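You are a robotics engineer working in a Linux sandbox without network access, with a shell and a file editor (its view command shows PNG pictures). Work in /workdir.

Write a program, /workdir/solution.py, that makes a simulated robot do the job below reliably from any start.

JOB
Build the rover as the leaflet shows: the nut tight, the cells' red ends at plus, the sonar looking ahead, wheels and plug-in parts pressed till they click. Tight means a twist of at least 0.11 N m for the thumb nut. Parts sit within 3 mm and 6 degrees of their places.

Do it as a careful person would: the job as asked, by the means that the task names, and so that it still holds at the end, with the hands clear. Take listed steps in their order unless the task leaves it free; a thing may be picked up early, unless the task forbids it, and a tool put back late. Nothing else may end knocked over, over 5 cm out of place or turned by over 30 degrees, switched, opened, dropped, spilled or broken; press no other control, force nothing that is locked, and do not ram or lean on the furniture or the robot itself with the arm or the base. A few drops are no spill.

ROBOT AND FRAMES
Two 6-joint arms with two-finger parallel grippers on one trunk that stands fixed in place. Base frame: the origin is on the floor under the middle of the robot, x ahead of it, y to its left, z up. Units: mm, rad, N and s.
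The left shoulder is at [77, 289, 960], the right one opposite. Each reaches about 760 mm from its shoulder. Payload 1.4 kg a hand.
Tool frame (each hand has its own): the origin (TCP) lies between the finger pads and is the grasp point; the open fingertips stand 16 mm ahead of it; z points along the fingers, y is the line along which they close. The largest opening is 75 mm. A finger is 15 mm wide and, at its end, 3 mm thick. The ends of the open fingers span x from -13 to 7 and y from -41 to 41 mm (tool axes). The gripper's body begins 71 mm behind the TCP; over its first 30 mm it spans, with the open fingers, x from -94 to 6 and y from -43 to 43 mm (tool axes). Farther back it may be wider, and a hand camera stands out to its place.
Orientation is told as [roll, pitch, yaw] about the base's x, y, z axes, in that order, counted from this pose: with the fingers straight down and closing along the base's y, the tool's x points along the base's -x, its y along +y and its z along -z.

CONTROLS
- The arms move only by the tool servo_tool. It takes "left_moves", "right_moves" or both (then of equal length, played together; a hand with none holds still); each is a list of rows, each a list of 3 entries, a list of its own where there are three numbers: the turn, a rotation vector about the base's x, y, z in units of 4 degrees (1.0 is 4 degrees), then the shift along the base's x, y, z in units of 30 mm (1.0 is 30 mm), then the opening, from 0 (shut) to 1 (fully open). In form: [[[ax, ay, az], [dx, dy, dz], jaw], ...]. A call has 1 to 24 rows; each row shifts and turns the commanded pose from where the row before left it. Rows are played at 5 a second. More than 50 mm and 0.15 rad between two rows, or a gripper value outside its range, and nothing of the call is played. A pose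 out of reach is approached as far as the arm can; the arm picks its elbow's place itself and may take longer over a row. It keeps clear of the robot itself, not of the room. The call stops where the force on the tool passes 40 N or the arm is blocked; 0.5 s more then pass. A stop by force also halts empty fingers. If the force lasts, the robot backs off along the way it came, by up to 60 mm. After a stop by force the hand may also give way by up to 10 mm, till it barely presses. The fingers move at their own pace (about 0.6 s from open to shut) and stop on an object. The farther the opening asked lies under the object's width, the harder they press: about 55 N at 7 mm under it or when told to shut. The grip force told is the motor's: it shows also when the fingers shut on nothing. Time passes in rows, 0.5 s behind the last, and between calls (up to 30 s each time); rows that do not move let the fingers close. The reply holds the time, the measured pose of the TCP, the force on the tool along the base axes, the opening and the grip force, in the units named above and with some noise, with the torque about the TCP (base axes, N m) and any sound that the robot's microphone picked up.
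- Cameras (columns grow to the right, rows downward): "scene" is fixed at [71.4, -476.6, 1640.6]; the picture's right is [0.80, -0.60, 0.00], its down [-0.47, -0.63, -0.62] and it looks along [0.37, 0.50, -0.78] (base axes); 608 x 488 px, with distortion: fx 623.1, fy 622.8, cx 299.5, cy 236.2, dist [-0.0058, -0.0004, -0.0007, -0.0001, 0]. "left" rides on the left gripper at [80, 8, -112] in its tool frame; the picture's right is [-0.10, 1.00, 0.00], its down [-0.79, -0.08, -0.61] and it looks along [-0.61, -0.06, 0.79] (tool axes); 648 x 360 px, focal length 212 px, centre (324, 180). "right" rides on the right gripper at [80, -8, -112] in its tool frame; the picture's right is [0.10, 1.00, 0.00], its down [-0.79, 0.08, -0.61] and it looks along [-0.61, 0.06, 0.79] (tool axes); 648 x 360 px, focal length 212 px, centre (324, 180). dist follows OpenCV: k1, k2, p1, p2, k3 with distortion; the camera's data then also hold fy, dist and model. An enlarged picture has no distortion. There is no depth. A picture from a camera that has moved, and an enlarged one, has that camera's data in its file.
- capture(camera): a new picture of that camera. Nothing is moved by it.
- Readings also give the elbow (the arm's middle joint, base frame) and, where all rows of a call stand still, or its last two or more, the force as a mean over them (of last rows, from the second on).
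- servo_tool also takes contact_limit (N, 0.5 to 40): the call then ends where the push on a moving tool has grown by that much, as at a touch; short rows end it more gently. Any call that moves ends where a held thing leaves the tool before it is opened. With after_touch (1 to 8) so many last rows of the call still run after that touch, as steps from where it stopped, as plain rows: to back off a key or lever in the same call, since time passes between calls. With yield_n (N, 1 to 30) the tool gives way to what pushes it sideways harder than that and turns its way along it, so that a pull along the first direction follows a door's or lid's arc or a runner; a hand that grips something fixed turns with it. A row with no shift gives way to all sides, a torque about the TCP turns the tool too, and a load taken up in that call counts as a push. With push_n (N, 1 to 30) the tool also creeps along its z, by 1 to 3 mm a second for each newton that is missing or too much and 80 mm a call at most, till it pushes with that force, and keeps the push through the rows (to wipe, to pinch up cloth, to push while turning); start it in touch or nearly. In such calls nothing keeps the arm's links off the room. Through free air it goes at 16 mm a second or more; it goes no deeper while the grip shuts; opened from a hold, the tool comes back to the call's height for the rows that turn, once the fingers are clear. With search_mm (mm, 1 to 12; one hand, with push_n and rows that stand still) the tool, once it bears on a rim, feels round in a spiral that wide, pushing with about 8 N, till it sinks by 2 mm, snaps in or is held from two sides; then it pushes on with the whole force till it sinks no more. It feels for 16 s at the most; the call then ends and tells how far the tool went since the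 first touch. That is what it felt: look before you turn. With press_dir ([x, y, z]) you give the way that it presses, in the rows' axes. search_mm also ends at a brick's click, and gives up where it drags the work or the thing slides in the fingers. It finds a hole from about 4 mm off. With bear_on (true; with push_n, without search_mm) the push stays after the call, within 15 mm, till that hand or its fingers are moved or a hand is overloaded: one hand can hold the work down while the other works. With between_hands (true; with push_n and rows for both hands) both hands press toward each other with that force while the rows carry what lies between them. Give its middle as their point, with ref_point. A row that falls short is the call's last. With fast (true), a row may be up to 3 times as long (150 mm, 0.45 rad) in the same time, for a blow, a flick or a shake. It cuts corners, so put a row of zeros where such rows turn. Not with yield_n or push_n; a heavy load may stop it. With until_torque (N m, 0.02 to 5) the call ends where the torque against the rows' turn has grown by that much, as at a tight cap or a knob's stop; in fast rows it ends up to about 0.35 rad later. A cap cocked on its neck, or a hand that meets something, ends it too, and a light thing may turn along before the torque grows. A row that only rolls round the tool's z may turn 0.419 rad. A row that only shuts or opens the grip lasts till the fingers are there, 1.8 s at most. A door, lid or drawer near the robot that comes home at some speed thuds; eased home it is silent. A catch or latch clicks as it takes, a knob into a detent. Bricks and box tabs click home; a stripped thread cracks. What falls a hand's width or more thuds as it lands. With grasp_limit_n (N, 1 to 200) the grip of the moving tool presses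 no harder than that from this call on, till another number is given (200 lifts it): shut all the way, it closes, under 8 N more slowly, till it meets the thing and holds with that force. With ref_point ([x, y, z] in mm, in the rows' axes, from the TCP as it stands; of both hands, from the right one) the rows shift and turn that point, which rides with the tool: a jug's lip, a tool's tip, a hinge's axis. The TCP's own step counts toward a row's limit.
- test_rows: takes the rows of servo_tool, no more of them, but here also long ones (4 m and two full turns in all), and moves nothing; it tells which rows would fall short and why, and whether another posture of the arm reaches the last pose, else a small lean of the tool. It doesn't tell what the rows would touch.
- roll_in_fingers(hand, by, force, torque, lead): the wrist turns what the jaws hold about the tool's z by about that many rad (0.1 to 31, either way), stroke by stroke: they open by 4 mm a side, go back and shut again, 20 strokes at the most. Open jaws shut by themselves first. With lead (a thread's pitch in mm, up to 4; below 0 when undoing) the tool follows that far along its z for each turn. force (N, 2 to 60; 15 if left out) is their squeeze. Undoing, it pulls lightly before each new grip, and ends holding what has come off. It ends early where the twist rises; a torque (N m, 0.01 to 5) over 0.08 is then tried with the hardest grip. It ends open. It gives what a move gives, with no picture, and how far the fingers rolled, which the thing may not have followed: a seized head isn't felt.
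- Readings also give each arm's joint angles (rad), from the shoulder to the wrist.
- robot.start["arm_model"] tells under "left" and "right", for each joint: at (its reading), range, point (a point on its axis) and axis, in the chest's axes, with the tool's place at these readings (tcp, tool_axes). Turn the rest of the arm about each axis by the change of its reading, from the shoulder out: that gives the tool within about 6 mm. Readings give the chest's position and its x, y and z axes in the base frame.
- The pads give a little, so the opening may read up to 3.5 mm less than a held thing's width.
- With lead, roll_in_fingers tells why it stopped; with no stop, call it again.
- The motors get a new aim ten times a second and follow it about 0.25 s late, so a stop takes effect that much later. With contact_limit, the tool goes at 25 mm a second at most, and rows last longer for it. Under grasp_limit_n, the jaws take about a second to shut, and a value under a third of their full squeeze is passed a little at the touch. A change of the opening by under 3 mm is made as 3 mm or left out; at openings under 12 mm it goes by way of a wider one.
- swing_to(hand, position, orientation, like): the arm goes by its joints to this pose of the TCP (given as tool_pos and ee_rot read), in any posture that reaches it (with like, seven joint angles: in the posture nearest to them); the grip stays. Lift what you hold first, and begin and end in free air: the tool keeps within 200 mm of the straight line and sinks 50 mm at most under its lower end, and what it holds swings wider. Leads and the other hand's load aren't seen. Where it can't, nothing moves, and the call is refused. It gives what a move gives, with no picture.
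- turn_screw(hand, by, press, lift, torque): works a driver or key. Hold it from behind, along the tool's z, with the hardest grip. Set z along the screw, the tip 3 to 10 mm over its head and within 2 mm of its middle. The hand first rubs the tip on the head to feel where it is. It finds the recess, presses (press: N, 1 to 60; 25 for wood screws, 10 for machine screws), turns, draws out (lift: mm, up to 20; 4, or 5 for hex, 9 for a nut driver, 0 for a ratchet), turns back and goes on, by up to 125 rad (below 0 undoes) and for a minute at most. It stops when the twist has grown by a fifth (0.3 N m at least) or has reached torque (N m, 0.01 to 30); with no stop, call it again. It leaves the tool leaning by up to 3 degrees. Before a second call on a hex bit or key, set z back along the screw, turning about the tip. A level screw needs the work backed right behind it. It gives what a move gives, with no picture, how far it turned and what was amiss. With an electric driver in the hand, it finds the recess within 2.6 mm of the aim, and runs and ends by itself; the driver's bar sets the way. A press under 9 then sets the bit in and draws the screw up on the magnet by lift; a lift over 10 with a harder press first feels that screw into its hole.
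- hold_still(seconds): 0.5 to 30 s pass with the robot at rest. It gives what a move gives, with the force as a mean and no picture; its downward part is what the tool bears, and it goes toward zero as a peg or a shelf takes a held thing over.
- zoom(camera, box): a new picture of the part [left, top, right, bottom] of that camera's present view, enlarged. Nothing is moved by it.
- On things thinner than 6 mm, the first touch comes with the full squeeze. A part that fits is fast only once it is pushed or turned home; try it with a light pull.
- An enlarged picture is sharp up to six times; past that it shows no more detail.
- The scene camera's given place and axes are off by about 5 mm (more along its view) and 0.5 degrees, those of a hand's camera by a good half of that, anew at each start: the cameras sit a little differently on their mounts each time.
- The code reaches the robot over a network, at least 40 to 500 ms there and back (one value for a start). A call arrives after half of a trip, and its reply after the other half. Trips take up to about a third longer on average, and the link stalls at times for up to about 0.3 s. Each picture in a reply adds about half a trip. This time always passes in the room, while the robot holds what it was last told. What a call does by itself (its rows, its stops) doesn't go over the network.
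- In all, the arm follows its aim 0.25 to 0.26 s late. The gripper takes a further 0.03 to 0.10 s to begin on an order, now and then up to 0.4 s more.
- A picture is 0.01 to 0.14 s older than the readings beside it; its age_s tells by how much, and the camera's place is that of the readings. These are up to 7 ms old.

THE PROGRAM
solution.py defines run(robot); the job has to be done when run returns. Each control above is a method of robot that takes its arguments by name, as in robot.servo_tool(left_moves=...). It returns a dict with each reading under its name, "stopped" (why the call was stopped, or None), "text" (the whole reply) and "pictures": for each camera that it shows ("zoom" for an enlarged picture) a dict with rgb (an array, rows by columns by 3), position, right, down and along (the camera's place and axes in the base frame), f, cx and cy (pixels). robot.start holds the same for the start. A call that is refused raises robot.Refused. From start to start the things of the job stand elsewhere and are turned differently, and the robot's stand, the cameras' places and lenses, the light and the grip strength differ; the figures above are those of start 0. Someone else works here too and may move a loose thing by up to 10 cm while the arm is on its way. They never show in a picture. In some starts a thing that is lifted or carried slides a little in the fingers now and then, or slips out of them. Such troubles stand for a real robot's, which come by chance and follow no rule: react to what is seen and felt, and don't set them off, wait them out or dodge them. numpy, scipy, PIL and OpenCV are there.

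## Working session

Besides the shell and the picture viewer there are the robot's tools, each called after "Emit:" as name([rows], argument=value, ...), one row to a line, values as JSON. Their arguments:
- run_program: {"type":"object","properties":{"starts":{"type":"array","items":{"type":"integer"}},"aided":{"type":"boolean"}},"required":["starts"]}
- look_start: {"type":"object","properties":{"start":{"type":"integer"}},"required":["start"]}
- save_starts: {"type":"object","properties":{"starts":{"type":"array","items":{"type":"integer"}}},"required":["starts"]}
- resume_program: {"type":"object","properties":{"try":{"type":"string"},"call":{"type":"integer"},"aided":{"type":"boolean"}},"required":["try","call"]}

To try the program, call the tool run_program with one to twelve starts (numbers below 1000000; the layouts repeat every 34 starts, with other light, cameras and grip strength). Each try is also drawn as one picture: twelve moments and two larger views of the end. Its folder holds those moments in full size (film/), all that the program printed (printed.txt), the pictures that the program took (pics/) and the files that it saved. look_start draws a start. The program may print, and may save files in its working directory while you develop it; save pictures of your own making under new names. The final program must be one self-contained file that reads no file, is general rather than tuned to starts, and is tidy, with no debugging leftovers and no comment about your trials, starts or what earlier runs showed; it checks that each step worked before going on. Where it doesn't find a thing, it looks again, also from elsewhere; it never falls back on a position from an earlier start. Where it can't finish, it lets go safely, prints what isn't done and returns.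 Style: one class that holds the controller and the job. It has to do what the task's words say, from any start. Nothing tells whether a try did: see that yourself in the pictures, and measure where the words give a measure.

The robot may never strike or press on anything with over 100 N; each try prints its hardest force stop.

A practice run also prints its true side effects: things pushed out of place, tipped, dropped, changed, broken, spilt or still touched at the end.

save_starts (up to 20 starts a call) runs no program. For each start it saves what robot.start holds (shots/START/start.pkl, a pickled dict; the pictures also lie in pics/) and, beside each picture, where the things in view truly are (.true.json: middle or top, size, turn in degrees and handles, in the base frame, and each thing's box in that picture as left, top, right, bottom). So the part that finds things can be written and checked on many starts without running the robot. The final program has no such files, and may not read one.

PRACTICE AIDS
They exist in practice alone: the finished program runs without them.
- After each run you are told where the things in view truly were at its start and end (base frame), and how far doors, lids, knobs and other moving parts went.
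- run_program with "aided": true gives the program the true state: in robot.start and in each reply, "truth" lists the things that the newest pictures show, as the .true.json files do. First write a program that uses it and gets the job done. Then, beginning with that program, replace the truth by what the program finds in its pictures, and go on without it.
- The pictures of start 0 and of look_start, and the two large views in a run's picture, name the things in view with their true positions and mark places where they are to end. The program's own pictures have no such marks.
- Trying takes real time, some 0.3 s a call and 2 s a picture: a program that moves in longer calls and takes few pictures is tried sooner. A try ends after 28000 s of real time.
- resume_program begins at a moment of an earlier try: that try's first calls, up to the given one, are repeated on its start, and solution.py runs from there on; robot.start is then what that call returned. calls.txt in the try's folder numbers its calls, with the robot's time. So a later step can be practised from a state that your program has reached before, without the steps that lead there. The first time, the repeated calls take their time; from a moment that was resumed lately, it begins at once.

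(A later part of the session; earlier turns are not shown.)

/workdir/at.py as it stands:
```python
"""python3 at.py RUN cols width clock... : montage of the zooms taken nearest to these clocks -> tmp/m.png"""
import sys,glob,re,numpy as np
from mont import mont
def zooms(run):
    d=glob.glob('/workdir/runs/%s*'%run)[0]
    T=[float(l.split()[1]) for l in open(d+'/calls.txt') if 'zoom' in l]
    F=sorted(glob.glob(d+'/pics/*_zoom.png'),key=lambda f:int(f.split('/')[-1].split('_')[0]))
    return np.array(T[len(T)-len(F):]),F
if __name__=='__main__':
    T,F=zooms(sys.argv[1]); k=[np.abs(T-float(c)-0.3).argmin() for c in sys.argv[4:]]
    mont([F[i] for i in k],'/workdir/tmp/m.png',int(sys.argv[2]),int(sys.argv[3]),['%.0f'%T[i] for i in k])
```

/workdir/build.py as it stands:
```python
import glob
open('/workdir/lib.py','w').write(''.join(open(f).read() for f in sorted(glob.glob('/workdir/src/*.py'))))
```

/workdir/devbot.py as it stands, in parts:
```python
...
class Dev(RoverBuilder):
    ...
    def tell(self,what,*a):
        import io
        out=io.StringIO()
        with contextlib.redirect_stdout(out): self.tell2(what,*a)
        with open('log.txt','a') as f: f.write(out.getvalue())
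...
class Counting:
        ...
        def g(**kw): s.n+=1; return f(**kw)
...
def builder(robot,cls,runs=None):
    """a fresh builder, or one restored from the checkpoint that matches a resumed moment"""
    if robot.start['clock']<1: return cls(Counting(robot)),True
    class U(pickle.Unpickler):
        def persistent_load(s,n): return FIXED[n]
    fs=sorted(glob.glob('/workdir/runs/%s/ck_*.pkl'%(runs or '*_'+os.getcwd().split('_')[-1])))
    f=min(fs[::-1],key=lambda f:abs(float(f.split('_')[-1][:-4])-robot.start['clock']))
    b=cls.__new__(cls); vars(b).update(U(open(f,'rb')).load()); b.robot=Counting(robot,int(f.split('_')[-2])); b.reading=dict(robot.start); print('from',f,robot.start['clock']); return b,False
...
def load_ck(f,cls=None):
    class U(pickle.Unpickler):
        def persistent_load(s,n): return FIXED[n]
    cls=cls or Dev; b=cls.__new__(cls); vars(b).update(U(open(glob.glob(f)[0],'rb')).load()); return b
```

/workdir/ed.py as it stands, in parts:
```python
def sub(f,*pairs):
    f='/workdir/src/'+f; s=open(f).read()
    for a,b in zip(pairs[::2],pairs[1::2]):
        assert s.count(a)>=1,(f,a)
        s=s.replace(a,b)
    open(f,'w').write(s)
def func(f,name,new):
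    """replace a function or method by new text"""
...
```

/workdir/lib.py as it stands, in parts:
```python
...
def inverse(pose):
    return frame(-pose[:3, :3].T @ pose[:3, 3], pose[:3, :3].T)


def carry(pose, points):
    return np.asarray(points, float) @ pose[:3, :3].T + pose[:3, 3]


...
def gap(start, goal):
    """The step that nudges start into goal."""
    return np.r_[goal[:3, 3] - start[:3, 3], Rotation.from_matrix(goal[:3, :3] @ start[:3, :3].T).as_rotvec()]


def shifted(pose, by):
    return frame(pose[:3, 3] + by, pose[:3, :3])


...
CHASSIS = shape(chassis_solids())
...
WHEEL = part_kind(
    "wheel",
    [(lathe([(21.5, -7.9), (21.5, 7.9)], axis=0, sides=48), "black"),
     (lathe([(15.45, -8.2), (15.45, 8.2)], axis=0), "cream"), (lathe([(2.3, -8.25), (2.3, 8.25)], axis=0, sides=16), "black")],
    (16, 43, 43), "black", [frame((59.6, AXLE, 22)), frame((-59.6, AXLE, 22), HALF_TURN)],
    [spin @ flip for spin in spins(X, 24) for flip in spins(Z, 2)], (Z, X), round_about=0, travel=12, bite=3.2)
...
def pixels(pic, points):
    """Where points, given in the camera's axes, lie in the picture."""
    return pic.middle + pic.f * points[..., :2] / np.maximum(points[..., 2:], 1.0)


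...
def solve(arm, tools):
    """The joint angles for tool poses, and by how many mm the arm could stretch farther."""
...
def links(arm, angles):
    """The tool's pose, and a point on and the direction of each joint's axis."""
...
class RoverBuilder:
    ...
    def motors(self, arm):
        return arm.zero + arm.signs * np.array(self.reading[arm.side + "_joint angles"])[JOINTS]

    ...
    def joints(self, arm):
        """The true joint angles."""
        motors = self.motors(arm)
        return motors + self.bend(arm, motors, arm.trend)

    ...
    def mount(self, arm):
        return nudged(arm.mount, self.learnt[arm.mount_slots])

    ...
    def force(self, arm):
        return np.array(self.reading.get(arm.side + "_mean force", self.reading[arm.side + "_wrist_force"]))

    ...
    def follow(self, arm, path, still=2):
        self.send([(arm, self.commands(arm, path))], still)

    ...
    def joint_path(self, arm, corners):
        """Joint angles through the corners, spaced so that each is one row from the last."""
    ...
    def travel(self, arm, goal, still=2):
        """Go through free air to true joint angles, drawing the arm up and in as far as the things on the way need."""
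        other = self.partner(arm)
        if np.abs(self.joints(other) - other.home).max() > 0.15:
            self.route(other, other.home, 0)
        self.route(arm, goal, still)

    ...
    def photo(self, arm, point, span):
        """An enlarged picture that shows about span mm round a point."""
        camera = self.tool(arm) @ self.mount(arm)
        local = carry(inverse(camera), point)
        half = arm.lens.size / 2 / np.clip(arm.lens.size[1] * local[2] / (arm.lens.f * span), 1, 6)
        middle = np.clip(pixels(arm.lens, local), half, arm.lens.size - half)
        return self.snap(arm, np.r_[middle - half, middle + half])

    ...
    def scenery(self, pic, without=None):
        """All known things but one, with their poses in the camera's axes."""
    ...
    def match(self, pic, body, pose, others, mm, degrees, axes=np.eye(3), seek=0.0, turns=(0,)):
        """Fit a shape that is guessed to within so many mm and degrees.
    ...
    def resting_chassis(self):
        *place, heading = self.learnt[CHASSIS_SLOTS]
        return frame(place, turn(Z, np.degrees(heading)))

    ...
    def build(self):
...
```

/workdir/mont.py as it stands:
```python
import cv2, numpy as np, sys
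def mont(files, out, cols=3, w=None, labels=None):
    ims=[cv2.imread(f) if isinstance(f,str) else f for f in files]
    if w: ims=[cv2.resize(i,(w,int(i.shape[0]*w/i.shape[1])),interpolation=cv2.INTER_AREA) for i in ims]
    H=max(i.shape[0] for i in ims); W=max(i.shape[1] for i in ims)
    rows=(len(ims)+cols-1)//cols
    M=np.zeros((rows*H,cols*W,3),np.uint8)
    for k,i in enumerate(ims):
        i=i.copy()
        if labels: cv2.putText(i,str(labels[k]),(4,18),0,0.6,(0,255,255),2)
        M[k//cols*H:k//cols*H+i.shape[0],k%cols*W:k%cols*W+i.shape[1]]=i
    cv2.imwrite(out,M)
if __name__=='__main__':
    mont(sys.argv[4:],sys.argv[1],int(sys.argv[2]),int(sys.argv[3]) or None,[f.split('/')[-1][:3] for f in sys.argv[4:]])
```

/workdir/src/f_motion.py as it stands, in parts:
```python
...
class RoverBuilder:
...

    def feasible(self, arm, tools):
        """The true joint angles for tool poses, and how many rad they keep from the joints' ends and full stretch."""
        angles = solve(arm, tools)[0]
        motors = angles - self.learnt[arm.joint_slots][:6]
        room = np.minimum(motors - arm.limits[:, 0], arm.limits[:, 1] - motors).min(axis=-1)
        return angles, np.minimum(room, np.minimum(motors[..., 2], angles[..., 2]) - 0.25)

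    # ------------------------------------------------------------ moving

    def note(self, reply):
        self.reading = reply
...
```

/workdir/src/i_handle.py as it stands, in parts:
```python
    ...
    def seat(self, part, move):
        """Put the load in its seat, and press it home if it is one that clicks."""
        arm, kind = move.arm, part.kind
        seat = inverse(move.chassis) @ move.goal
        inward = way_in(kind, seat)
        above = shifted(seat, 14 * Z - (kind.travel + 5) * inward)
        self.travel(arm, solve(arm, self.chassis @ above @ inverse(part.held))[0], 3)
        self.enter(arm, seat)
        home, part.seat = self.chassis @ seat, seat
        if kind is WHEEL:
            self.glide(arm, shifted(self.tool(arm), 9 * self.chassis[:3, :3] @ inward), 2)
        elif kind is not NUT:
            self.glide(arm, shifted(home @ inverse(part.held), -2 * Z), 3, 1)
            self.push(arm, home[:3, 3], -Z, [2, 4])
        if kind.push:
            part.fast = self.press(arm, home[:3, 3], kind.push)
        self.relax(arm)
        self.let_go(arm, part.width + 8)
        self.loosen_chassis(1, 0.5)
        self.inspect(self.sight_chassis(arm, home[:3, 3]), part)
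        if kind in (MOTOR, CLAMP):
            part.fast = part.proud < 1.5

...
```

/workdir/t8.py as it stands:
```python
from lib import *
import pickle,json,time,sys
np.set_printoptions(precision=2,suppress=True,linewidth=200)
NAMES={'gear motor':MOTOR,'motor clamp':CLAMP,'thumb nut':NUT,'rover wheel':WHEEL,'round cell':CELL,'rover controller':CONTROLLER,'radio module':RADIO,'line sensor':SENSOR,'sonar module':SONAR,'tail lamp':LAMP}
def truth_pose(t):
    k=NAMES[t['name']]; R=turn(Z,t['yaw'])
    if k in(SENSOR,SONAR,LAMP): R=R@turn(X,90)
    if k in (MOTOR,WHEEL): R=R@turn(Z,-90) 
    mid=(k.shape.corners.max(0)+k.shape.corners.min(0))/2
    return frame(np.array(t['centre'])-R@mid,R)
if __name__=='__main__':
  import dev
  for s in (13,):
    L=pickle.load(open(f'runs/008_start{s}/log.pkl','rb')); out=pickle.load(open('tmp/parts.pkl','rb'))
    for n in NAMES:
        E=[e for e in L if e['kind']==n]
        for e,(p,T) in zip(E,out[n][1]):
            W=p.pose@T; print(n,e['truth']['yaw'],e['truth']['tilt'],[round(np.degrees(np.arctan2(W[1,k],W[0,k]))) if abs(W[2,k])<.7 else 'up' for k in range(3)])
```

```bash
cd /workdir; cat > t24.py <<'EOF'
from devbot import *
import sys
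for f in sorted(glob.glob('runs/046_start0/ck_*.pkl'),key=lambda f:int(f.split('_')[-2])):
    b=load_ck(f); print(f)
    for a in b.arms:
        L=b.learnt; s=np.sqrt(np.diag(b.doubt))
        print(' ',a.side,(1e3*L[a.joint_slots]).round().astype(int),L[a.mount_slots][:3].round(1),(1e3*L[a.mount_slots][3:]).round(),L[a.base_slots][:3].round(1),(1e3*L[a.base_slots][3:]).round())
    print('  ',b.learnt[60:],b.chassis[:3,3])
EOF
python3 t24.py | cut -c1-220; ls runs/049_start0/pics | tail -8; python3 at.py 049 2 640 1336 1340 1341 1301
```

```text
runs/046_start0/ck_320_528.7.pkl
  left [  3   8   3  64 -28   1  -2  -2   0   0  -1  -1   0  16  29  12   7   0] [ 2.8 -0.1 -1.5] [-1. -9.  0.] [15.3  0.7 -0.6] [  6. -13.   0.]
  right [ -4   8  12  -8  14 -15  -2  -1   0  -1  -1  -1   0  24  26  11   7   0] [0.4 1.3 1.8] [-1. -0.  1.] [-1.3 -0.7  0.5] [ -2. -23.   0.]
   [419.71  83.03 742.62  -1.54] [418.07  82.67 743.61]
runs/046_start0/ck_326_532.5.pkl
  left [  3   8   3  64 -28   1  -2  -2   0   0  -1  -1   0  17  29  12   8   0] [ 2.8 -0.1 -1.5] [-1. -9.  0.] [15.4  0.8 -0.7] [  6. -14.   0.]
  right [ -4   8  12  -8  14 -15  -2  -1   0  -1  -1  -1   0  24  26  11   7   0] [0.4 1.3 1.8] [-1. -0.  1.] [-1.3 -0.7  0.5] [ -2. -23.   0.]
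   [419.98  83.45 742.64  -1.54] [420.47  83.92 742.34]
runs/046_start0/ck_384_653.0.pkl
  left [  3   9   3  65 -28   1  -2  -2   0   0  -1  -1   0  17  29  12   8   0] [ 2.8 -0.1 -1.5] [-1. -9.  0.] [15.5  0.8 -0.7] [  6. -14.   0.]
  right [ -4   8  12  -8  14 -15  -2  -1   0  -1  -1  -1   0  24  26  11   7   0] [0.4 1.3 1.8] [-1. -0.  1.] [-1.3 -0.8  0.5] [ -2. -23.   0.]
   [419.98  83.31 742.71  -1.54] [419.78  82.85 742.81]
runs/046_start0/ck_389_658.1.pkl
  left [  3   9   3  65 -28   1  -2  -2   0   0  -1  -1   0  17  29  12   8   0] [ 2.8 -0.1 -1.5] [-1. -9.  0.] [15.5  0.8 -0.7] [  6. -14.   0.]
  right [ -4   8  12  -8  14 -15  -2  -1   0  -1  -1  -1   0  24  26  11   7   0] [0.4 1.3 1.8] [-1. -0.  1.] [-1.3 -0.8  0.5] [ -2. -23.   0.]
   [419.98  83.31 742.71  -1.54] [419.78  82.85 742.81]
runs/046_start0/ck_440_749.6.pkl
  left [  3   8   2  66 -28   2  -2  -2   0   0  -1  -1   0  18  29  12   8   0] [ 2.8 -0.2 -1.5] [-1. -9.  0.] [15.7  0.7 -0.8] [  6. -13.   0.]
  right [ -4   8  12  -7  14 -15  -2  -1   0  -1  -1  -1   0  24  26  11   7   0] [0.4 1.3 1.8] [-1. -0.  1.] [-1.1 -0.7  0.7] [ -2. -23.   0.]
   [421.51  83.22 742.85  -1.54] [422.48  82.99 742.78]
runs/046_start0/ck_675_1284.8.pkl
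  left [  3  10   2  64 -28   1  -2  -2   0   0  -2  -1   0  15  29  12   7   0] [ 2.7 -0.1 -1.6] [-1. -8.  1.] [15.1  0.8 -0.5] [  5. -14.   0.]
  right [ -4   8  12  -8  14 -15  -2  -1   0  -1  -1  -1   0  24  26  11   7   0] [0.4 1.3 1.8] [-1. -0.  1.] [-1.1 -0.8  0.4] [ -2. -23.   0.]
   [432.28  88.7  742.53  -1.57] [432.1   88.81 742.3 ]
runs/046_start0/ck_775_1447.9.pkl
  left [  3  11   3  63 -28   1  -2  -2   0   0  -1  -1   0  15  28  11   8   0] [ 2.7  0.1 -1.6] [-0. -9.  1.] [15.   0.8 -0.5] [  5. -15.   0.]
  right [ -3   8  12  -8  14 -15  -2  -1   0  -1  -1  -1   0  24  26  11   7   0] [0.4 1.3 1.8] [-1. -0.  1.] [-1.  -0.8  0.3] [ -2. -23.   0.]
   [432.09  88.77 742.47  -1.58] [432.91  88.57 742.58]
runs/046_start0/ck_891_1632.3.pkl
  left [  0  29  -6  65 -29   0  -2  -2   0   0  -1  -1   0   6  26  11  11   0] [ 2.7 -0.1 -1.5] [-1. -9.  0.] [15.3  1.3  0. ] [  2. -24.   0.]
  right [ -6   8  12  -8  14 -15  -2  -1   0  -1  -1  -1   0  24  26  11   7   0] [0.4 1.3 1.8] [-1. -0.  1.] [-1.  -1.3 -0.1] [ -2. -23.   0.]
   [426.68  88.6  741.95  -1.68] [426.54  88.68 741.7 ]
runs/046_start0/ck_1028_1834.7.pkl
  left [ -1  41 -12  64 -29   2  -3  -2   0   0  -1  -1   0  -5  22  12  14   0] [ 2.7 -0.2 -1.5] [-1. -9. -0.] [15.3  1.4  0.5] [ -1. -29.   0.]
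  right [ -7   8  12  -8  14 -15  -2  -1   0  -1  -1  -1   0  25  26  11   7   0] [0.4 1.3 1.8] [-1. -0.  1.] [-1.1 -1.4 -0.6] [ -2. -23.   0.]
   [426.75  89.29 741.44  -1.66] [426.97  89.17 741.84]
runs/046_start0/ck_1207_2093.0.pkl
  left [ -2  43 -13  63 -29   3  -3  -2   0   0  -1  -1   0  -8  20  13  15   0] [ 2.8 -0.2 -1.5] [ -2. -10.  -1.] [15.   1.5  0.8] [ -1. -28.   0.]
  right [ -8   8  12  -8  14 -15  -2  -1   0  -1  -1  -1   0  25  26  11   7   0] [0.4 1.3 1.8] [-1. -0.  1.] [-1.2 -1.5 -0.9] [ -2. -23.   0.]
   [418.48  70.4  741.09  -1.86] [418.36  71.38 741.17]
runs/046_start0/ck_1278_2202.2.pkl
  left [ -1  43 -13  63 -29   3  -3  -2   0   0  -1  -1   0  -8  20  14  15   0] [ 2.8 -0.3 -1.5] [ -2. -10.  -1.] [14.7  1.4  0.9] [ -2. -28.   0.]
  right [ -7   8  12  -8  14 -15  -2  -1   0  -1  -1  -1   0  24  26  11   7   0] [0.4 1.3 1.8] [-1. -0.  1.] [-1.1 -1.4 -0.9] [ -2. -23.   0.]
   [419.87  72.9  741.05  -1.83] [420.15  71.56 740.3 ]
766_zoom.json
766_zoom.png
767_zoom.json
767_zoom.png
769_zoom.json
769_zoom.png
770_zoom.json
770_zoom.png
```

View /workdir/tmp/m.png

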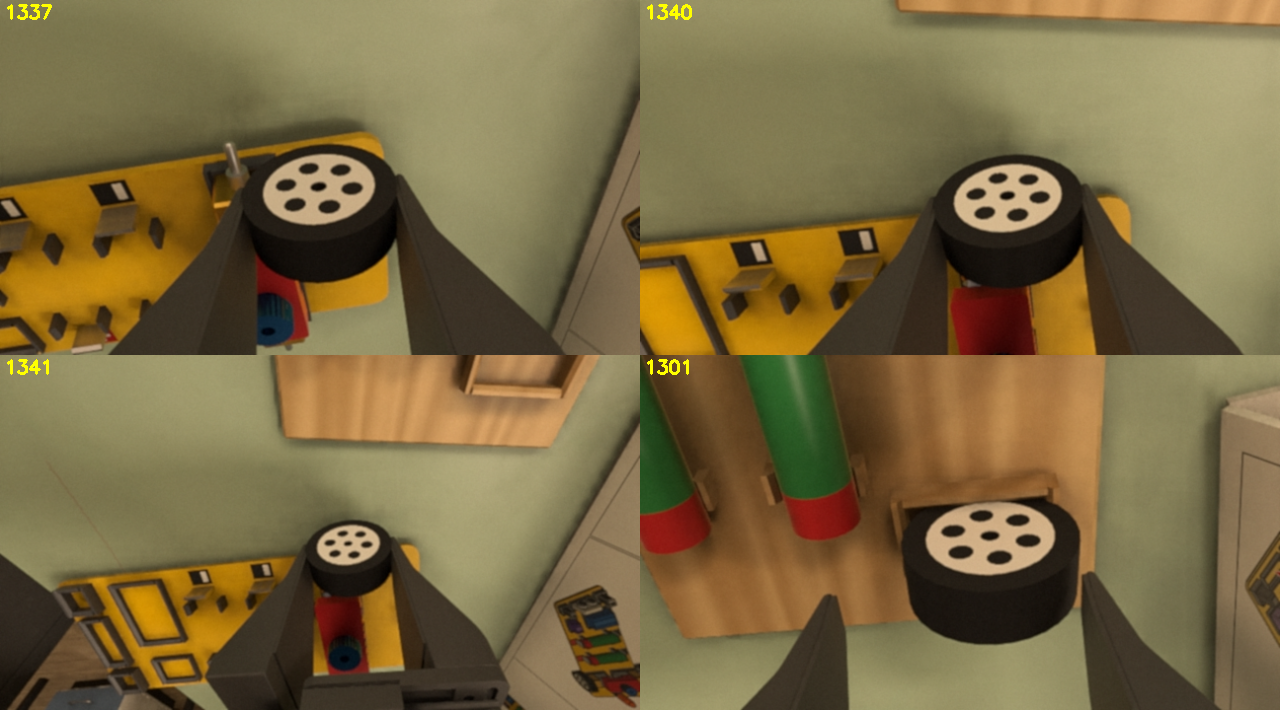

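```bash
cd /workdir; cat runs/049_start0/pics/766_zoom.json | cut -c1-900; echo; ls runs/048_start0/pics | tail -4; cat runs/048_start0/pics/$(ls runs/048_start0/pics | grep json | tail -1) | cut -c1-900; cat at.py; cat > t25.py <<'EOF'
from devbot import *
b=load_ck('runs/046_start0/ck_675_1284.8.pkl'); a=b.arms[0]
q=np.array([-0.38,0.87,1.1,1.07,-0.09,1.22])
T=links(a.as_read,q)[0]; print(T[:3,3],(T@a.mount)[:3,3]); print(a.limits)
EOF
python3 t25.py
```

```text
{"position": [505.3, 247.1, 892.4], "right": [0.9896, -0.1164, 0.0843], "down": [-0.142, -0.7037, 0.6962], "along": [-0.0218, -0.7009, -0.7129], "f": 518.3, "cx": 325.2, "cy": 249.7, "age_s": 0.094}

760_zoom.json
760_zoom.png
761_zoom.json
761_zoom.png
{"position": [504.1, 249.4, 896.2], "right": [0.9916, -0.0989, 0.084], "down": [-0.1295, -0.7102, 0.6921], "along": [-0.0088, -0.6971, -0.7169], "f": 301.6, "cx": 312.6, "cy": 209.2, "age_s": 0.095}
"""python3 at.py RUN cols width clock... : montage of the zooms taken nearest to these clocks -> tmp/m.png"""
import sys,glob,re,numpy as np
from mont import mont
def zooms(run):
    d=glob.glob('/workdir/runs/%s*'%run)[0]
    T=[float(l.split()[1]) for l in open(d+'/calls.txt') if 'zoom' in l]
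    F=sorted(glob.glob(d+'/pics/*_zoom.png'),key=lambda f:int(f.split('/')[-1].split('_')[0]))
    return np.array(T[len(T)-len(F):]),F
if __name__=='__main__':
    T,F=zooms(sys.argv[1]); k=[np.abs(T-float(c)-0.3).argmin() for c in sys.argv[4:]]
    mont([F[i] for i in k],'/workdir/tmp/m.png',int(sys.argv[2]),int(sys.argv[3]),['%.0f'%T[i] for i in k])
[500.42 152.42 788.59] [504.57 245.09 890.47]
[[-3.02  2.58]
 [-1.54  2.06]
 [-0.21  2.81]
 [-1.3   1.78]
 [-1.54  1.54]
 [-2.06  2.06]]
```

```bash
cd /workdir; ls runs/048_start0/film runs/048_start0/pics; cat runs/048_start0/pics/760_zoom.json; echo; cat runs/049_start0/pics/767_zoom.json; echo;  python3 mont.py tmp/m.png 2 700 runs/048_start0/pics/760_zoom.png runs/048_start0/pics/761_zoom.png $(ls runs/048_start0/film/* | tail -2)
```

```text
runs/048_start0/film:
00_528s.png
01_586s.png
02_619s.png
03_689s.png
04_766s.png
05_809s.png
06_899s.png
07_948s.png
08_1054s.png
09_1171s.png
10_1232s.png
11_1325s.png

runs/048_start0/pics:
747_zoom.json
747_zoom.png
754_zoom.json
754_zoom.png
757_zoom.json
757_zoom.png
760_zoom.json
760_zoom.png
761_zoom.json
761_zoom.png
{"position": [504.5, 249.3, 896.6], "right": [0.9915, -0.099, 0.0853], "down": [-0.1305, -0.7099, 0.6922], "along": [-0.008, -0.6974, -0.7166], "f": 524.2, "cx": 304.2, "cy": 230.7, "age_s": 0.083}
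{"position": [508.1, 245.6, 896.2], "right": [0.9879, -0.1156, 0.1041], "down": [-0.1553, -0.6983, 0.6988], "along": [-0.0081, -0.7065, -0.7077], "f": 299.2, "cx": 324.7, "cy": 220.2, "age_s": 0.102}
```

View /workdir/tmp/m.png

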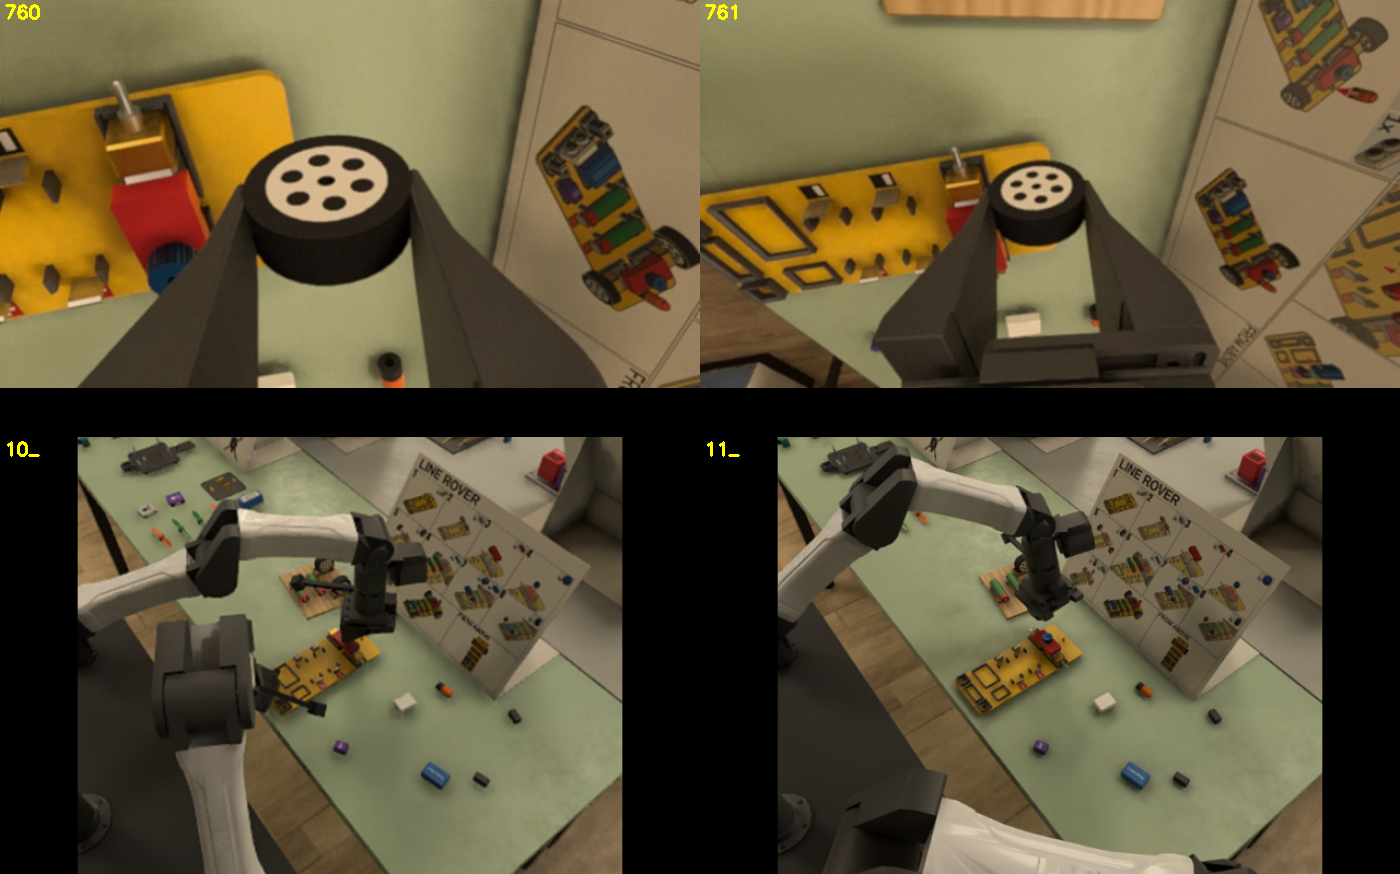

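```bash
cd /workdir; cat > solution.py <<'EOF'
import sys; sys.path.insert(0,'/workdir')
from devbot import *
@guarded
def run(robot):
    b,fresh=builder(robot,Dev,'046*'); b.heard=''
    ref=b.resting_chassis()
    def look(a,label,n=1):
        for _ in range(n):
            pic=b.photo(a,ref[:3,3],330)
            s=b.match(pic,CHASSIS,ref,b.scenery(pic,CHASSIS),30,6,seek=60,turns=(-3,0,3))
            true=ref@inverse(s.local)@inverse(b.mount(a)); g=gap(pic.tool,true)
            print(a.side[0],label,'%.1f'%b.reading['clock'],'%.2f'%s.score,'elb %.2f'%b.motors(a)[2],g[:3].round(1),np.degrees(g[3:]).round(1),'nominal stretch %.0f'%solve(a.as_read,true)[1],b.force(a).round())
    for a,h in ((b.arms[0],-0.4),(b.arms[1],0.9)):
        def q(e): return np.array([h,0.8-0.5*e,e,2.15-0.5*e,0,0.0])
        b.travel(a,q(1.3),3); look(a,'start')
        for e in (0.7,0.55,0.45,0.35,0.25):
            b.follow(a,b.joint_path(a,[b.joints(a),q(e)]),3); look(a,'out')
            b.follow(a,b.joint_path(a,[b.joints(a),q(1.3)]),3); look(a,'  back',2 if e>.4 else 4)
EOF
python3 - <<'EOF'
from devbot import *
b=load_ck('runs/046_start0/ck_675_1284.8.pkl')
for a,h in ((b.arms[0],-0.4),(b.arms[1],0.9)):
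    for e in (1.3,.7,.25):
        q=np.array([h,0.8-0.5*e,e,2.15-0.5*e,0,0.0]); T=links(a,q)[0]; C=T@a.mount
        print(T[:3,3],pixels(a.lens,carry(inverse(C),b.chassis[:3,3])),a.limits[3])
EOF
```

```text
[ 362.15  179.04 1009.88] [295.06 105.26] [-1.3   1.78]
[ 412.35  157.26 1059.76] [290.96  62.93] [-1.3   1.78]
[ 431.79  148.85 1077.12] [289.22  46.39] [-1.3   1.78]
[ 252.01  -55.85 1011.48] [297.54 150.9 ] [-1.3   1.78]
[ 285.2   -12.49 1061.49] [299.85 117.54] [-1.3   1.78]
[ 298.08    4.28 1078.91] [300.68 104.75] [-1.3   1.78]
```

```bash
cd /workdir; python3 - <<'EOF'
from devbot import *
b=load_ck('runs/046_start0/ck_675_1284.8.pkl')
for a,h,r in ((b.arms[0],-0.15,1.57),(b.arms[1],0.5,-1.2)):
    for e in (1.3,.7,.25):
        q=np.array([h,1.1-0.5*e,e,1.8-0.5*e,0,r]); T=links(a,q)[0]; C=T@a.mount
        print(T[:3,3],pixels(a.lens,carry(inverse(C),b.chassis[:3,3])),a.limits[3])
EOF
sed -i 's/for a,h in ((b.arms\[0\],-0.4),(b.arms\[1\],0.9)):/for a,h,r in ((b.arms[0],-0.15,1.57),(b.arms[1],0.5,-1.2)):/; s/np.array(\[h,0.8-0.5\*e,e,2.15-0.5\*e,0,0.0\])/np.array([h,1.1-0.5*e,e,1.8-0.5*e,0,r])/' solution.py
```

```text
[517.72 278.83 924.83] [281.34 214.11] [-1.3   1.78]
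[583.88 268.6  956.46] [245.49 211.35] [-1.3   1.78]
[608.93 264.74 966.84] [232.53 210.91] [-1.3   1.78]
[ 452.5  -132.93  924.7 ] [333.9  201.26] [-1.3   1.78]
[ 510.86 -100.59  956.78] [369.29 189.26] [-1.3   1.78]
[532.98 -88.36 967.35] [382.7  185.23] [-1.3   1.78]
```

Emit:
resume_program(try="046_start0", call=675)

```text
start 0: the program ran to its end; ended at 1389 s after 70 calls; force stops 0; side effects: none; picture: runs/050_start0/film.png
truly, at the start (base frame, mm): rover chassis middle [507.0, 52.0, 766.0], turned -86.0 degrees; gear motor middle [324.0, 139.0, 750.0], turned -94.0 degrees; gear motor middle [442.0, -109.0, 750.0], turned -83.0 degrees; motor clamp middle [496.0, 405.0, 746.0], turned 164.0 degrees; rover wheel middle [604.0, 314.0, 768.0], turned 172.0 degrees; round cell middle [556.0, 280.0, 755.0], turned -98.0 degrees; line sensor middle [515.0, -271.0, 747.0], turned 39.0 degrees; rover wheel middle [592.0, 235.0, 768.0], turned 172.0 degrees; round cell middle [517.0, 286.0, 755.0], turned -98.0 degrees; line sensor middle [657.0, -219.0, 747.0], turned -36.0 degrees; thumb nut middle [552.0, 157.0, 747.0], turned 19.0 degrees; rover controller middle [457.0, -218.0, 748.0], turned -76.0 degrees; radio module middle [442.0, -38.0, 748.0], turned 40.0 degrees; sonar module middle [510.0, -75.0, 750.0], turned 175.0 degrees; tail lamp middle [593.0, -98.0, 748.0], turned -86.0 degrees; wheel rest middle [563.0, 279.0, 747.0], turned -98.0 degrees
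truly, at the end (base frame, mm): rover chassis middle [432.0, 91.0, 766.0], turned -90.0 degrees; gear motor middle [501.0, 127.0, 762.0], turned -132.0 degrees; gear motor middle [501.0, 55.0, 762.0], turned -91.0 degrees; motor clamp middle [501.0, 92.0, 774.0], turned 91.0 degrees; rover wheel middle [604.0, 314.0, 768.0], turned 172.0 degrees; round cell middle [556.0, 280.0, 755.0], turned -98.0 degrees; line sensor middle [515.0, -271.0, 747.0], turned 39.0 degrees; rover wheel middle [592.0, 235.0, 768.0], turned 172.0 degrees; round cell middle [517.0, 286.0, 755.0], turned -98.0 degrees; line sensor middle [657.0, -219.0, 747.0], turned -36.0 degrees; thumb nut middle [501.0, 91.0, 788.0], turned 166.0 degrees; rover controller middle [457.0, -218.0, 748.0], turned -76.0 degrees; radio module middle [360.0, -76.0, 748.0], turned 30.0 degrees; sonar module middle [510.0, -75.0, 750.0], turned 175.0 degrees; tail lamp middle [593.0, -98.0, 748.0], turned -86.0 degrees; small propeller middle [355.0, 645.0, 746.0], turned -86.0 degrees
h 92 [ 3. -1.  0.]
l   back 1327.7 0.87 elb 1.29 [-0.8 -0.3 -3.4] [-0.4  0.2  0. ] nominal stretch 93 [ 3. -1.  0.]
l out 1332.9 0.83 elb 0.31 [-10.9   1.1 -18.7] [0.2 3.  0. ] nominal stretch -1 [-4.  1. -1.]
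l   back 1336.1 0.78 elb 1.29 [11.2 -2.2 12.7] [-0.7 -2.6  0.2] nominal stretch 85 [ 3. -0.  0.]
l   back 1336.1 0.87 elb 1.29 [-0.9 -0.2 -3.6] [-0.5  0.2  0.1] nominal stretch 92 [ 3. -0.  0.]
l   back 1336.1 0.87 elb 1.29 [-1.1 -0.4 -3.6] [-0.4  0.2  0.1] nominal stretch 93 [ 3. -0.  0.]
l   back 1336.1 0.87 elb 1.29 [-1.3 -0.4 -3.5] [-0.4  0.2  0.1] nominal stretch 93 [ 3. -0.  0.]
r start 1351.1 0.82 elb 1.28 [ 2.2 -1.  -0.2] [ 0.4 -0.1  0.2] nominal stretch 106 [-2. -1. -0.]
r out 1354.1 0.84 elb 0.68 [ 2.  -1.3 -0.1] [ 0.3 -0.   0. ] nominal stretch 31 [-3. -1. -1.]
r   back 1357.1 0.81 elb 1.29 [ 2.1 -1.6 -0.2] [0.3 0.  0. ] nominal stretch 106 [2. 2. 0.]
r   back 1357.1 0.81 elb 1.29 [ 2.2 -2.  -0.4] [0.4 0.  0. ] nominal stretch 106 [2. 2. 0.]
r out 1360.8 0.83 elb 0.54 [ 2.2 -1.6 -1. ] [ 0.2  0.1 -0.1] nominal stretch 20 [-4. -2. -1.]
r   back 1363.7 0.82 elb 1.29 [ 1.3 -2.2 -0.5] [ 0.4 -0.1 -0.2] nominal stretch 108 [2. 1. 0.]
r   back 1363.7 0.82 elb 1.29 [ 1.4 -2.1 -0.4] [ 0.4 -0.1 -0.1] nominal stretch 108 [2. 1. 0.]
r out 1367.5 0.83 elb 0.44 [ 1.9 -2.3 -1.1] [ 0.3  0.1 -0.1] nominal stretch 14 [-4. -2. -1.]
r   back 1370.5 0.81 elb 1.28 [ 2.1 -2.  -0.4] [ 0.4 -0.1 -0.1] nominal stretch 106 [2. 1. 0.]
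r   back 1370.5 0.81 elb 1.28 [ 1.9 -2.  -0.3] [ 0.4 -0.1 -0.1] nominal stretch 106 [2. 1. 0.]
r out 1374.3 0.82 elb 0.35 [ 2.  -2.4  0.1] [ 0.3 -0.1 -0.2] nominal stretch 10 [-4. -2. -1.]
r   back 1377.4 0.81 elb 1.29 [ 1.7 -2.1 -0.5] [ 0.4 -0.1 -0.1] nominal stretch 107 [ 2.  1. -0.]
r   back 1377.4 0.81 elb 1.29 [ 2.  -2.  -0.3] [ 0.3 -0.1 -0.1] nominal stretch 107 [ 2.  1. -0.]
r   back 1377.4 0.81 elb 1.29 [ 2.3 -2.1 -0.5] [ 0.4 -0.  -0. ] nominal stretch 107 [ 2.  1. -0.]
r   back 1377.4 0.81 elb 1.29 [ 2.1 -2.3 -0.6] [ 0.4 -0.1 -0.1] nominal stretch 107 [ 2.  1. -0.]
r out 1382.9 0.82 elb 0.22 [ 2.7 -2.7 -1. ] [ 0.2  0.  -0.2] nominal stretch 4 [-3. -2. -1.]
r   back 1386.0 0.81 elb 1.29 [ 1.8 -1.7 -0.2] [ 0.4 -0.1 -0. ] nominal stretch 106 [2. 2. 0.]
r   back 1386.0 0.82 elb 1.29 [ 1.5 -1.7 -0.2] [ 0.4 -0.1 -0. ] nominal stretch 107 [2. 2. 0.]
r   back 1386.0 0.82 elb 1.29 [ 1.5 -1.7 -0.1] [ 0.4 -0.1 -0.1] nominal stretch 106 [2. 2. 0.]
r   back 1386.0 0.83 elb 1.29 [ 1.5 -1.8 -0.5] [ 0.4 -0.1 -0.1] nominal stretch 107 [2. 2. 0.]
```

```bash
cd /workdir; head -16 runs/050_start0/printed.txt
```

```text
from /workdir/runs/046_start0/ck_675_1284.8.pkl 1284.8
l start 1301.1 0.86 elb 1.29 [ 0.7 -0.1 -1.1] [-0.6 -0.1  0.1] nominal stretch 92 [ 3. -1.  0.]
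l out 1304.0 0.85 elb 0.69 [ 0.  -0.3 -1.4] [-0.2 -0.   0.1] nominal stretch 18 [-3.  1. -1.]
l   back 1307.0 0.83 elb 1.30 [ 2.2 -0.2 -1.3] [-0.7 -0.1  0.1] nominal stretch 93 [ 3. -1.  0.]
l   back 1307.0 0.83 elb 1.30 [ 2.2 -0.1 -1.2] [-0.6 -0.1  0.1] nominal stretch 93 [ 3. -1.  0.]
l out 1310.7 0.83 elb 0.56 [-0.8 -0.6 -1.6] [-0.3 -0.   0.1] nominal stretch 9 [-3.  0. -1.]
l   back 1313.6 0.86 elb 1.30 [ 1.   0.4 -1.7] [-0.5 -0.1  0.2] nominal stretch 93 [ 2. -0.  0.]
l   back 1313.6 0.86 elb 1.30 [ 1.1  0.4 -1.8] [-0.5 -0.1  0.2] nominal stretch 93 [ 2. -0.  0.]
l out 1317.4 0.83 elb 0.46 [-1.3  0.6 -2.2] [-0.3 -0.   0.1] nominal stretch 3 [-4.  1. -1.]
l   back 1320.7 0.87 elb 1.28 [ 0.9 -0.6 -1.3] [-0.5 -0.2  0.1] nominal stretch 91 [ 2. -1.  0.]
l   back 1320.7 0.86 elb 1.28 [ 0.9 -0.6 -1.3] [-0.5 -0.2  0.1] nominal stretch 91 [ 2. -1.  0.]
l out 1324.6 0.82 elb 0.36 [-5.1  0.9 -8. ] [-0.2  0.9  0.1] nominal stretch 0 [-4.  1. -1.]
l   back 1327.7 0.87 elb 1.29 [-0.5 -0.3 -3.7] [-0.4  0.3  0. ] nominal stretch 92 [ 3. -1.  0.]
l   back 1327.7 0.87 elb 1.29 [-0.6 -0.2 -3.5] [-0.4  0.3  0. ] nominal stretch 92 [ 3. -1.  0.]
l   back 1327.7 0.87 elb 1.29 [-0.6 -0.3 -3.5] [-0.4  0.3  0. ] nominal stretch 92 [ 3. -1.  0.]
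l   back 1327.7 0.87 elb 1.29 [-0.8 -0.3 -3.4] [-0.4  0.2  0. ] nominal stretch 93 [ 3. -1.  0.]
```

```bash
cd /workdir; python3 - <<'EOF'
from ed import *
func('src/f_motion.py','feasible','''    def feasible(self, arm, tools):
        """The true joint angles for tool poses, and how many rad they keep from the joints' ends and full stretch.

        The pose as it truly is has to be within the arm's range as well as the pose as it is read.
        """
        angles = solve(arm, tools)[0]
        both = np.array([angles - self.learnt[arm.joint_slots][:6], solve(arm.as_read, tools)[0]])
        room = np.minimum(both - arm.limits[:, 0], arm.limits[:, 1] - both).min(axis=-1)
        return angles, np.minimum(room, both[..., 2] - 0.25).min(axis=0)
''')
sub('src/i_handle.py' if 'above = shifted(seat, 14' in open('src/i_handle.py').read() else 'src/h_plan.py','above = shifted(seat, 14 * Z - (kind.travel + 5) * inward)','above = shifted(seat, 14 * Z - (kind.travel + 5) * inward + (kind is WHEEL) * (16 * Z - 4 * inward))')
EOF
cat > solution.py <<'EOF'
import sys; sys.path.insert(0,'/workdir')
from devbot import *
class D(Dev):
    def next_step(self):
        s=super().next_step()
        if 'cell' in s[0]: self.tell('step',s[0]); return None
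        return s
    def recover(self): raise KeyError
@guarded
def run(robot):
    b,fresh=builder(robot,D,'046*'); b.heard=''
    b.build()
EOF
python3 build.py; cat ed.py
```

```text
def sub(f,*pairs):
    f='/workdir/src/'+f; s=open(f).read()
    for a,b in zip(pairs[::2],pairs[1::2]):
        assert s.count(a)>=1,(f,a)
        s=s.replace(a,b)
    open(f,'w').write(s)
def func(f,name,new):
    """replace a function or method by new text"""
    import re
    f='/workdir/src/'+f; s=open(f).read()
    m=re.search(r'^( *)(@.*\n *)?def %s\('%name,s,re.M); ind=len(m.group(1))
    e=re.compile(r'^ {0,%d}[^ \n]'%ind,re.M).search(s,s.index('\n',m.end())+1)
    end=e.start() if e else len(s); tail=s[m.start():end]; tail=tail[len(tail.rstrip('\n')):]
    open(f,'w').write(s[:m.start()]+(new.strip('\n')+tail if new.strip() else '')+s[end:])Traceback (most recent call last):
  File "<stdin>", line 2, in <module>
  File "/workdir/ed.py", line 10, in func
    f='/workdir/src/'+f; s=open(f).read()
                           ~~~~^^^
FileNotFoundError: [Errno 2] No such file or directory: '/workdir/src/src/f_motion.py'
```

Emit:
resume_program(try="046_start0", call=675)

```text
start 0: the program ran to its end; ended at 1318 s after 15 calls; force stops 0; side effects: liner rest is still touched; picture: runs/051_start0/film.png
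truly, at the start (base frame, mm): rover chassis middle [507.0, 52.0, 766.0], turned -86.0 degrees; gear motor middle [324.0, 139.0, 750.0], turned -94.0 degrees; gear motor middle [442.0, -109.0, 750.0], turned -83.0 degrees; motor clamp middle [496.0, 405.0, 746.0], turned 164.0 degrees; rover wheel middle [604.0, 314.0, 768.0], turned 172.0 degrees; round cell middle [556.0, 280.0, 755.0], turned -98.0 degrees; line sensor middle [515.0, -271.0, 747.0], turned 39.0 degrees; rover wheel middle [592.0, 235.0, 768.0], turned 172.0 degrees; round cell middle [517.0, 286.0, 755.0], turned -98.0 degrees; line sensor middle [657.0, -219.0, 747.0], turned -36.0 degrees; thumb nut middle [552.0, 157.0, 747.0], turned 19.0 degrees; rover controller middle [457.0, -218.0, 748.0], turned -76.0 degrees; radio module middle [442.0, -38.0, 748.0], turned 40.0 degrees; sonar module middle [510.0, -75.0, 750.0], turned 175.0 degrees; tail lamp middle [593.0, -98.0, 748.0], turned -86.0 degrees; wheel rest middle [563.0, 279.0, 747.0], turned -98.0 degrees
truly, at the end (base frame, mm): rover chassis middle [432.0, 91.0, 766.0], turned -90.0 degrees; gear motor middle [501.0, 127.0, 762.0], turned -132.0 degrees; gear motor middle [501.0, 55.0, 762.0], turned -91.0 degrees; motor clamp middle [501.0, 92.0, 774.0], turned 91.0 degrees; rover wheel middle [595.0, 316.0, 768.0], turned -8.0 degrees; round cell middle [553.0, 284.0, 755.0], turned -101.0 degrees; line sensor middle [515.0, -271.0, 747.0], turned 39.0 degrees; rover wheel middle [587.0, 236.0, 767.0], turned 171.0 degrees; round cell middle [513.0, 287.0, 755.0], turned -98.0 degrees; line sensor middle [657.0, -219.0, 747.0], turned -36.0 degrees; thumb nut middle [501.0, 91.0, 788.0], turned 166.0 degrees; rover controller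 middle [457.0, -218.0, 748.0], turned -76.0 degrees; radio module middle [360.0, -76.0, 748.0], turned 30.0 degrees; sonar module middle [510.0, -75.0, 750.0], turned 175.0 degrees; tail lamp middle [593.0, -98.0, 748.0], turned -86.0 degrees; wheel rest middle [561.0, 280.0, 747.0], turned -98.0 degrees
from /workdir/runs/046_start0/ck_675_1284.8.pkl 1284.8
Setback (mount the wheel): stopped in row 7 (left hand): the arm was blocked (hand on something outside); the commanded pose is now the measured one.
 "solution.py", line 12, in run
    b.build()
    ~~~~~~~^^ "/workdir/lib.py", line 2116, in build
    self.recover()
    ~~~~~~~~~~~~^^ "solution.py", line 8, in recover
    def recover(self): raise KeyError
                       ^^^^^^^^^^^^^^
KeyError
```

```bash
cd /workdir; sed -i "s#f='/workdir/src/'+f;#f='/workdir/src/'+f.split('/')[-1];#" ed.py; grep -n "^    def \|^def " src/h_plan.py src/i_handle.py src/g_see.py | cut -c1-70 | awk '{printf "%s %s; ", $1,$3}' | cut -c1-1500; python3 - <<'EOF'
from ed import *
func('f_motion.py','feasible','''    def feasible(self, arm, tools):
        """The true joint angles for tool poses, and how many rad they keep from the joints' ends and full stretch.

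        The pose as it truly is has to be within the arm's range as well as the pose as it is read.
        """
        angles = solve(arm, tools)[0]
        both = np.array([angles - self.learnt[arm.joint_slots][:6], solve(arm.as_read, tools)[0]])
        room = np.minimum(both - arm.limits[:, 0], arm.limits[:, 1] - both).min(axis=-1)
        return angles, np.minimum(room, both[..., 2] - 0.25).min(axis=0)
''')
sub('i_handle.py','above = shifted(seat, 14 * Z - (kind.travel + 5) * inward)','above = shifted(seat, 14 * Z - (kind.travel + 5) * inward + (kind is WHEEL) * (16 * Z - 4 * inward))')
EOF
python3 build.py; grep -c "as well as the pose" lib.py
```

```text
src/h_plan.py:4: obstacles(self,; src/h_plan.py:8: costs(self,; src/h_plan.py:26: free_spots(self,; src/h_plan.py:44: best_moves(self,; src/h_plan.py:65: plan(self,; src/i_handle.py:4: see_part(self,; src/i_handle.py:16: see_load(self,; src/i_handle.py:32: eye_load(self,; src/i_handle.py:36: take(self,; src/i_handle.py:63: let_go(self,; src/i_handle.py:68: lose(self,; src/i_handle.py:73: check_load(self,; src/i_handle.py:79: put_down(self,; src/i_handle.py:93: set_aside(self,; src/i_handle.py:104: sight_load(self,; src/i_handle.py:113: line_up(self,; src/i_handle.py:120: enter(self,; src/i_handle.py:151: push(self,; src/i_handle.py:155: strength(self,; src/i_handle.py:160: bear(self,; src/i_handle.py:168: bear_till_snap(self,; src/i_handle.py:173: loaded(self,; src/i_handle.py:176: press(self,; src/i_handle.py:182: relax(self,; src/i_handle.py:186: seat(self,; src/i_handle.py:209: inspect(self,; src/i_handle.py:224: tell(self,; src/g_see.py:4: photo(self,; src/g_see.py:12: snap(self,; src/g_see.py:21: place_camera(self,; src/g_see.py:26: scenery(self,; src/g_see.py:35: match(self,; src/g_see.py:57: update(self,;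 src/g_see.py:71: learn_mount(self,; src/g_see.py:85: resting_chassis(self):; src/g_see.py:89: loosen_chassis(self,; src/g_see.py:92: expect_chassis(self,; src/g_see.py:98: learn_from_chassis(self,; src/g_see.py:120: see_chassis(self,; src/g_see.py:129: sight_chassis(self,; src/g_see.py:137: viewpoints(self,; src/g_see.py:150: look_from(self,; src/g_see.py:164: look_do
1
```

Emit:
resume_program(try="046_start0", call=675)

```text
start 0: the program ran to its end; ended at 1644 s after 229 calls; force stops 0; side effects: liner wheel left is still touched; picture: runs/052_start0/film.png
truly, at the start (base frame, mm): rover chassis middle [507.0, 52.0, 766.0], turned -86.0 degrees; gear motor middle [324.0, 139.0, 750.0], turned -94.0 degrees; gear motor middle [442.0, -109.0, 750.0], turned -83.0 degrees; motor clamp middle [496.0, 405.0, 746.0], turned 164.0 degrees; rover wheel middle [604.0, 314.0, 768.0], turned 172.0 degrees; round cell middle [556.0, 280.0, 755.0], turned -98.0 degrees; line sensor middle [515.0, -271.0, 747.0], turned 39.0 degrees; rover wheel middle [592.0, 235.0, 768.0], turned 172.0 degrees; round cell middle [517.0, 286.0, 755.0], turned -98.0 degrees; line sensor middle [657.0, -219.0, 747.0], turned -36.0 degrees; thumb nut middle [552.0, 157.0, 747.0], turned 19.0 degrees; rover controller middle [457.0, -218.0, 748.0], turned -76.0 degrees; radio module middle [442.0, -38.0, 748.0], turned 40.0 degrees; sonar module middle [510.0, -75.0, 750.0], turned 175.0 degrees; tail lamp middle [593.0, -98.0, 748.0], turned -86.0 degrees; wheel rest middle [563.0, 279.0, 747.0], turned -98.0 degrees
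truly, at the end (base frame, mm): rover chassis middle [438.0, 107.0, 766.0], turned -79.0 degrees; gear motor middle [500.0, 155.0, 762.0], turned -24.0 degrees; gear motor middle [513.0, 84.0, 762.0], turned -80.0 degrees; motor clamp middle [506.0, 120.0, 774.0], turned 102.0 degrees; rover wheel middle [521.0, 47.0, 764.0], turned -166.0 degrees; round cell middle [557.0, 280.0, 755.0], turned -99.0 degrees; line sensor middle [515.0, -271.0, 747.0], turned 39.0 degrees; rover wheel middle [495.0, 180.0, 762.0], turned -169.0 degrees; round cell middle [518.0, 286.0, 755.0], turned -99.0 degrees; line sensor middle [657.0, -219.0, 747.0], turned -36.0 degrees; thumb nut middle [507.0, 120.0, 788.0], turned 177.0 degrees; rover controller middle [457.0, -218.0, 748.0], turned -76.0 degrees; radio module middle [360.0, -76.0, 748.0], turned 30.0 degrees; sonar module middle [510.0, -75.0, 750.0], turned 175.0 degrees; tail lamp middle [593.0, -98.0, 748.0], turned -86.0 degrees; leaflet middle [750.0, 40.0, 873.0], turned -90.0 degrees
from /workdir/runs/046_start0/ck_675_1284.8.pkl 1284.8
Setback (mount the wheel): the wheel does not go in.
 "solution.py", line 12, in run
    b.build()
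    ~~~~~~~^^ "/workdir/lib.py", line 2119, in build
    self.recover()
    ~~~~~~~~~~~~^^ "solution.py", line 8, in recover
    def recover(self): raise KeyError
                       ^^^^^^^^^^^^^^
KeyError
```

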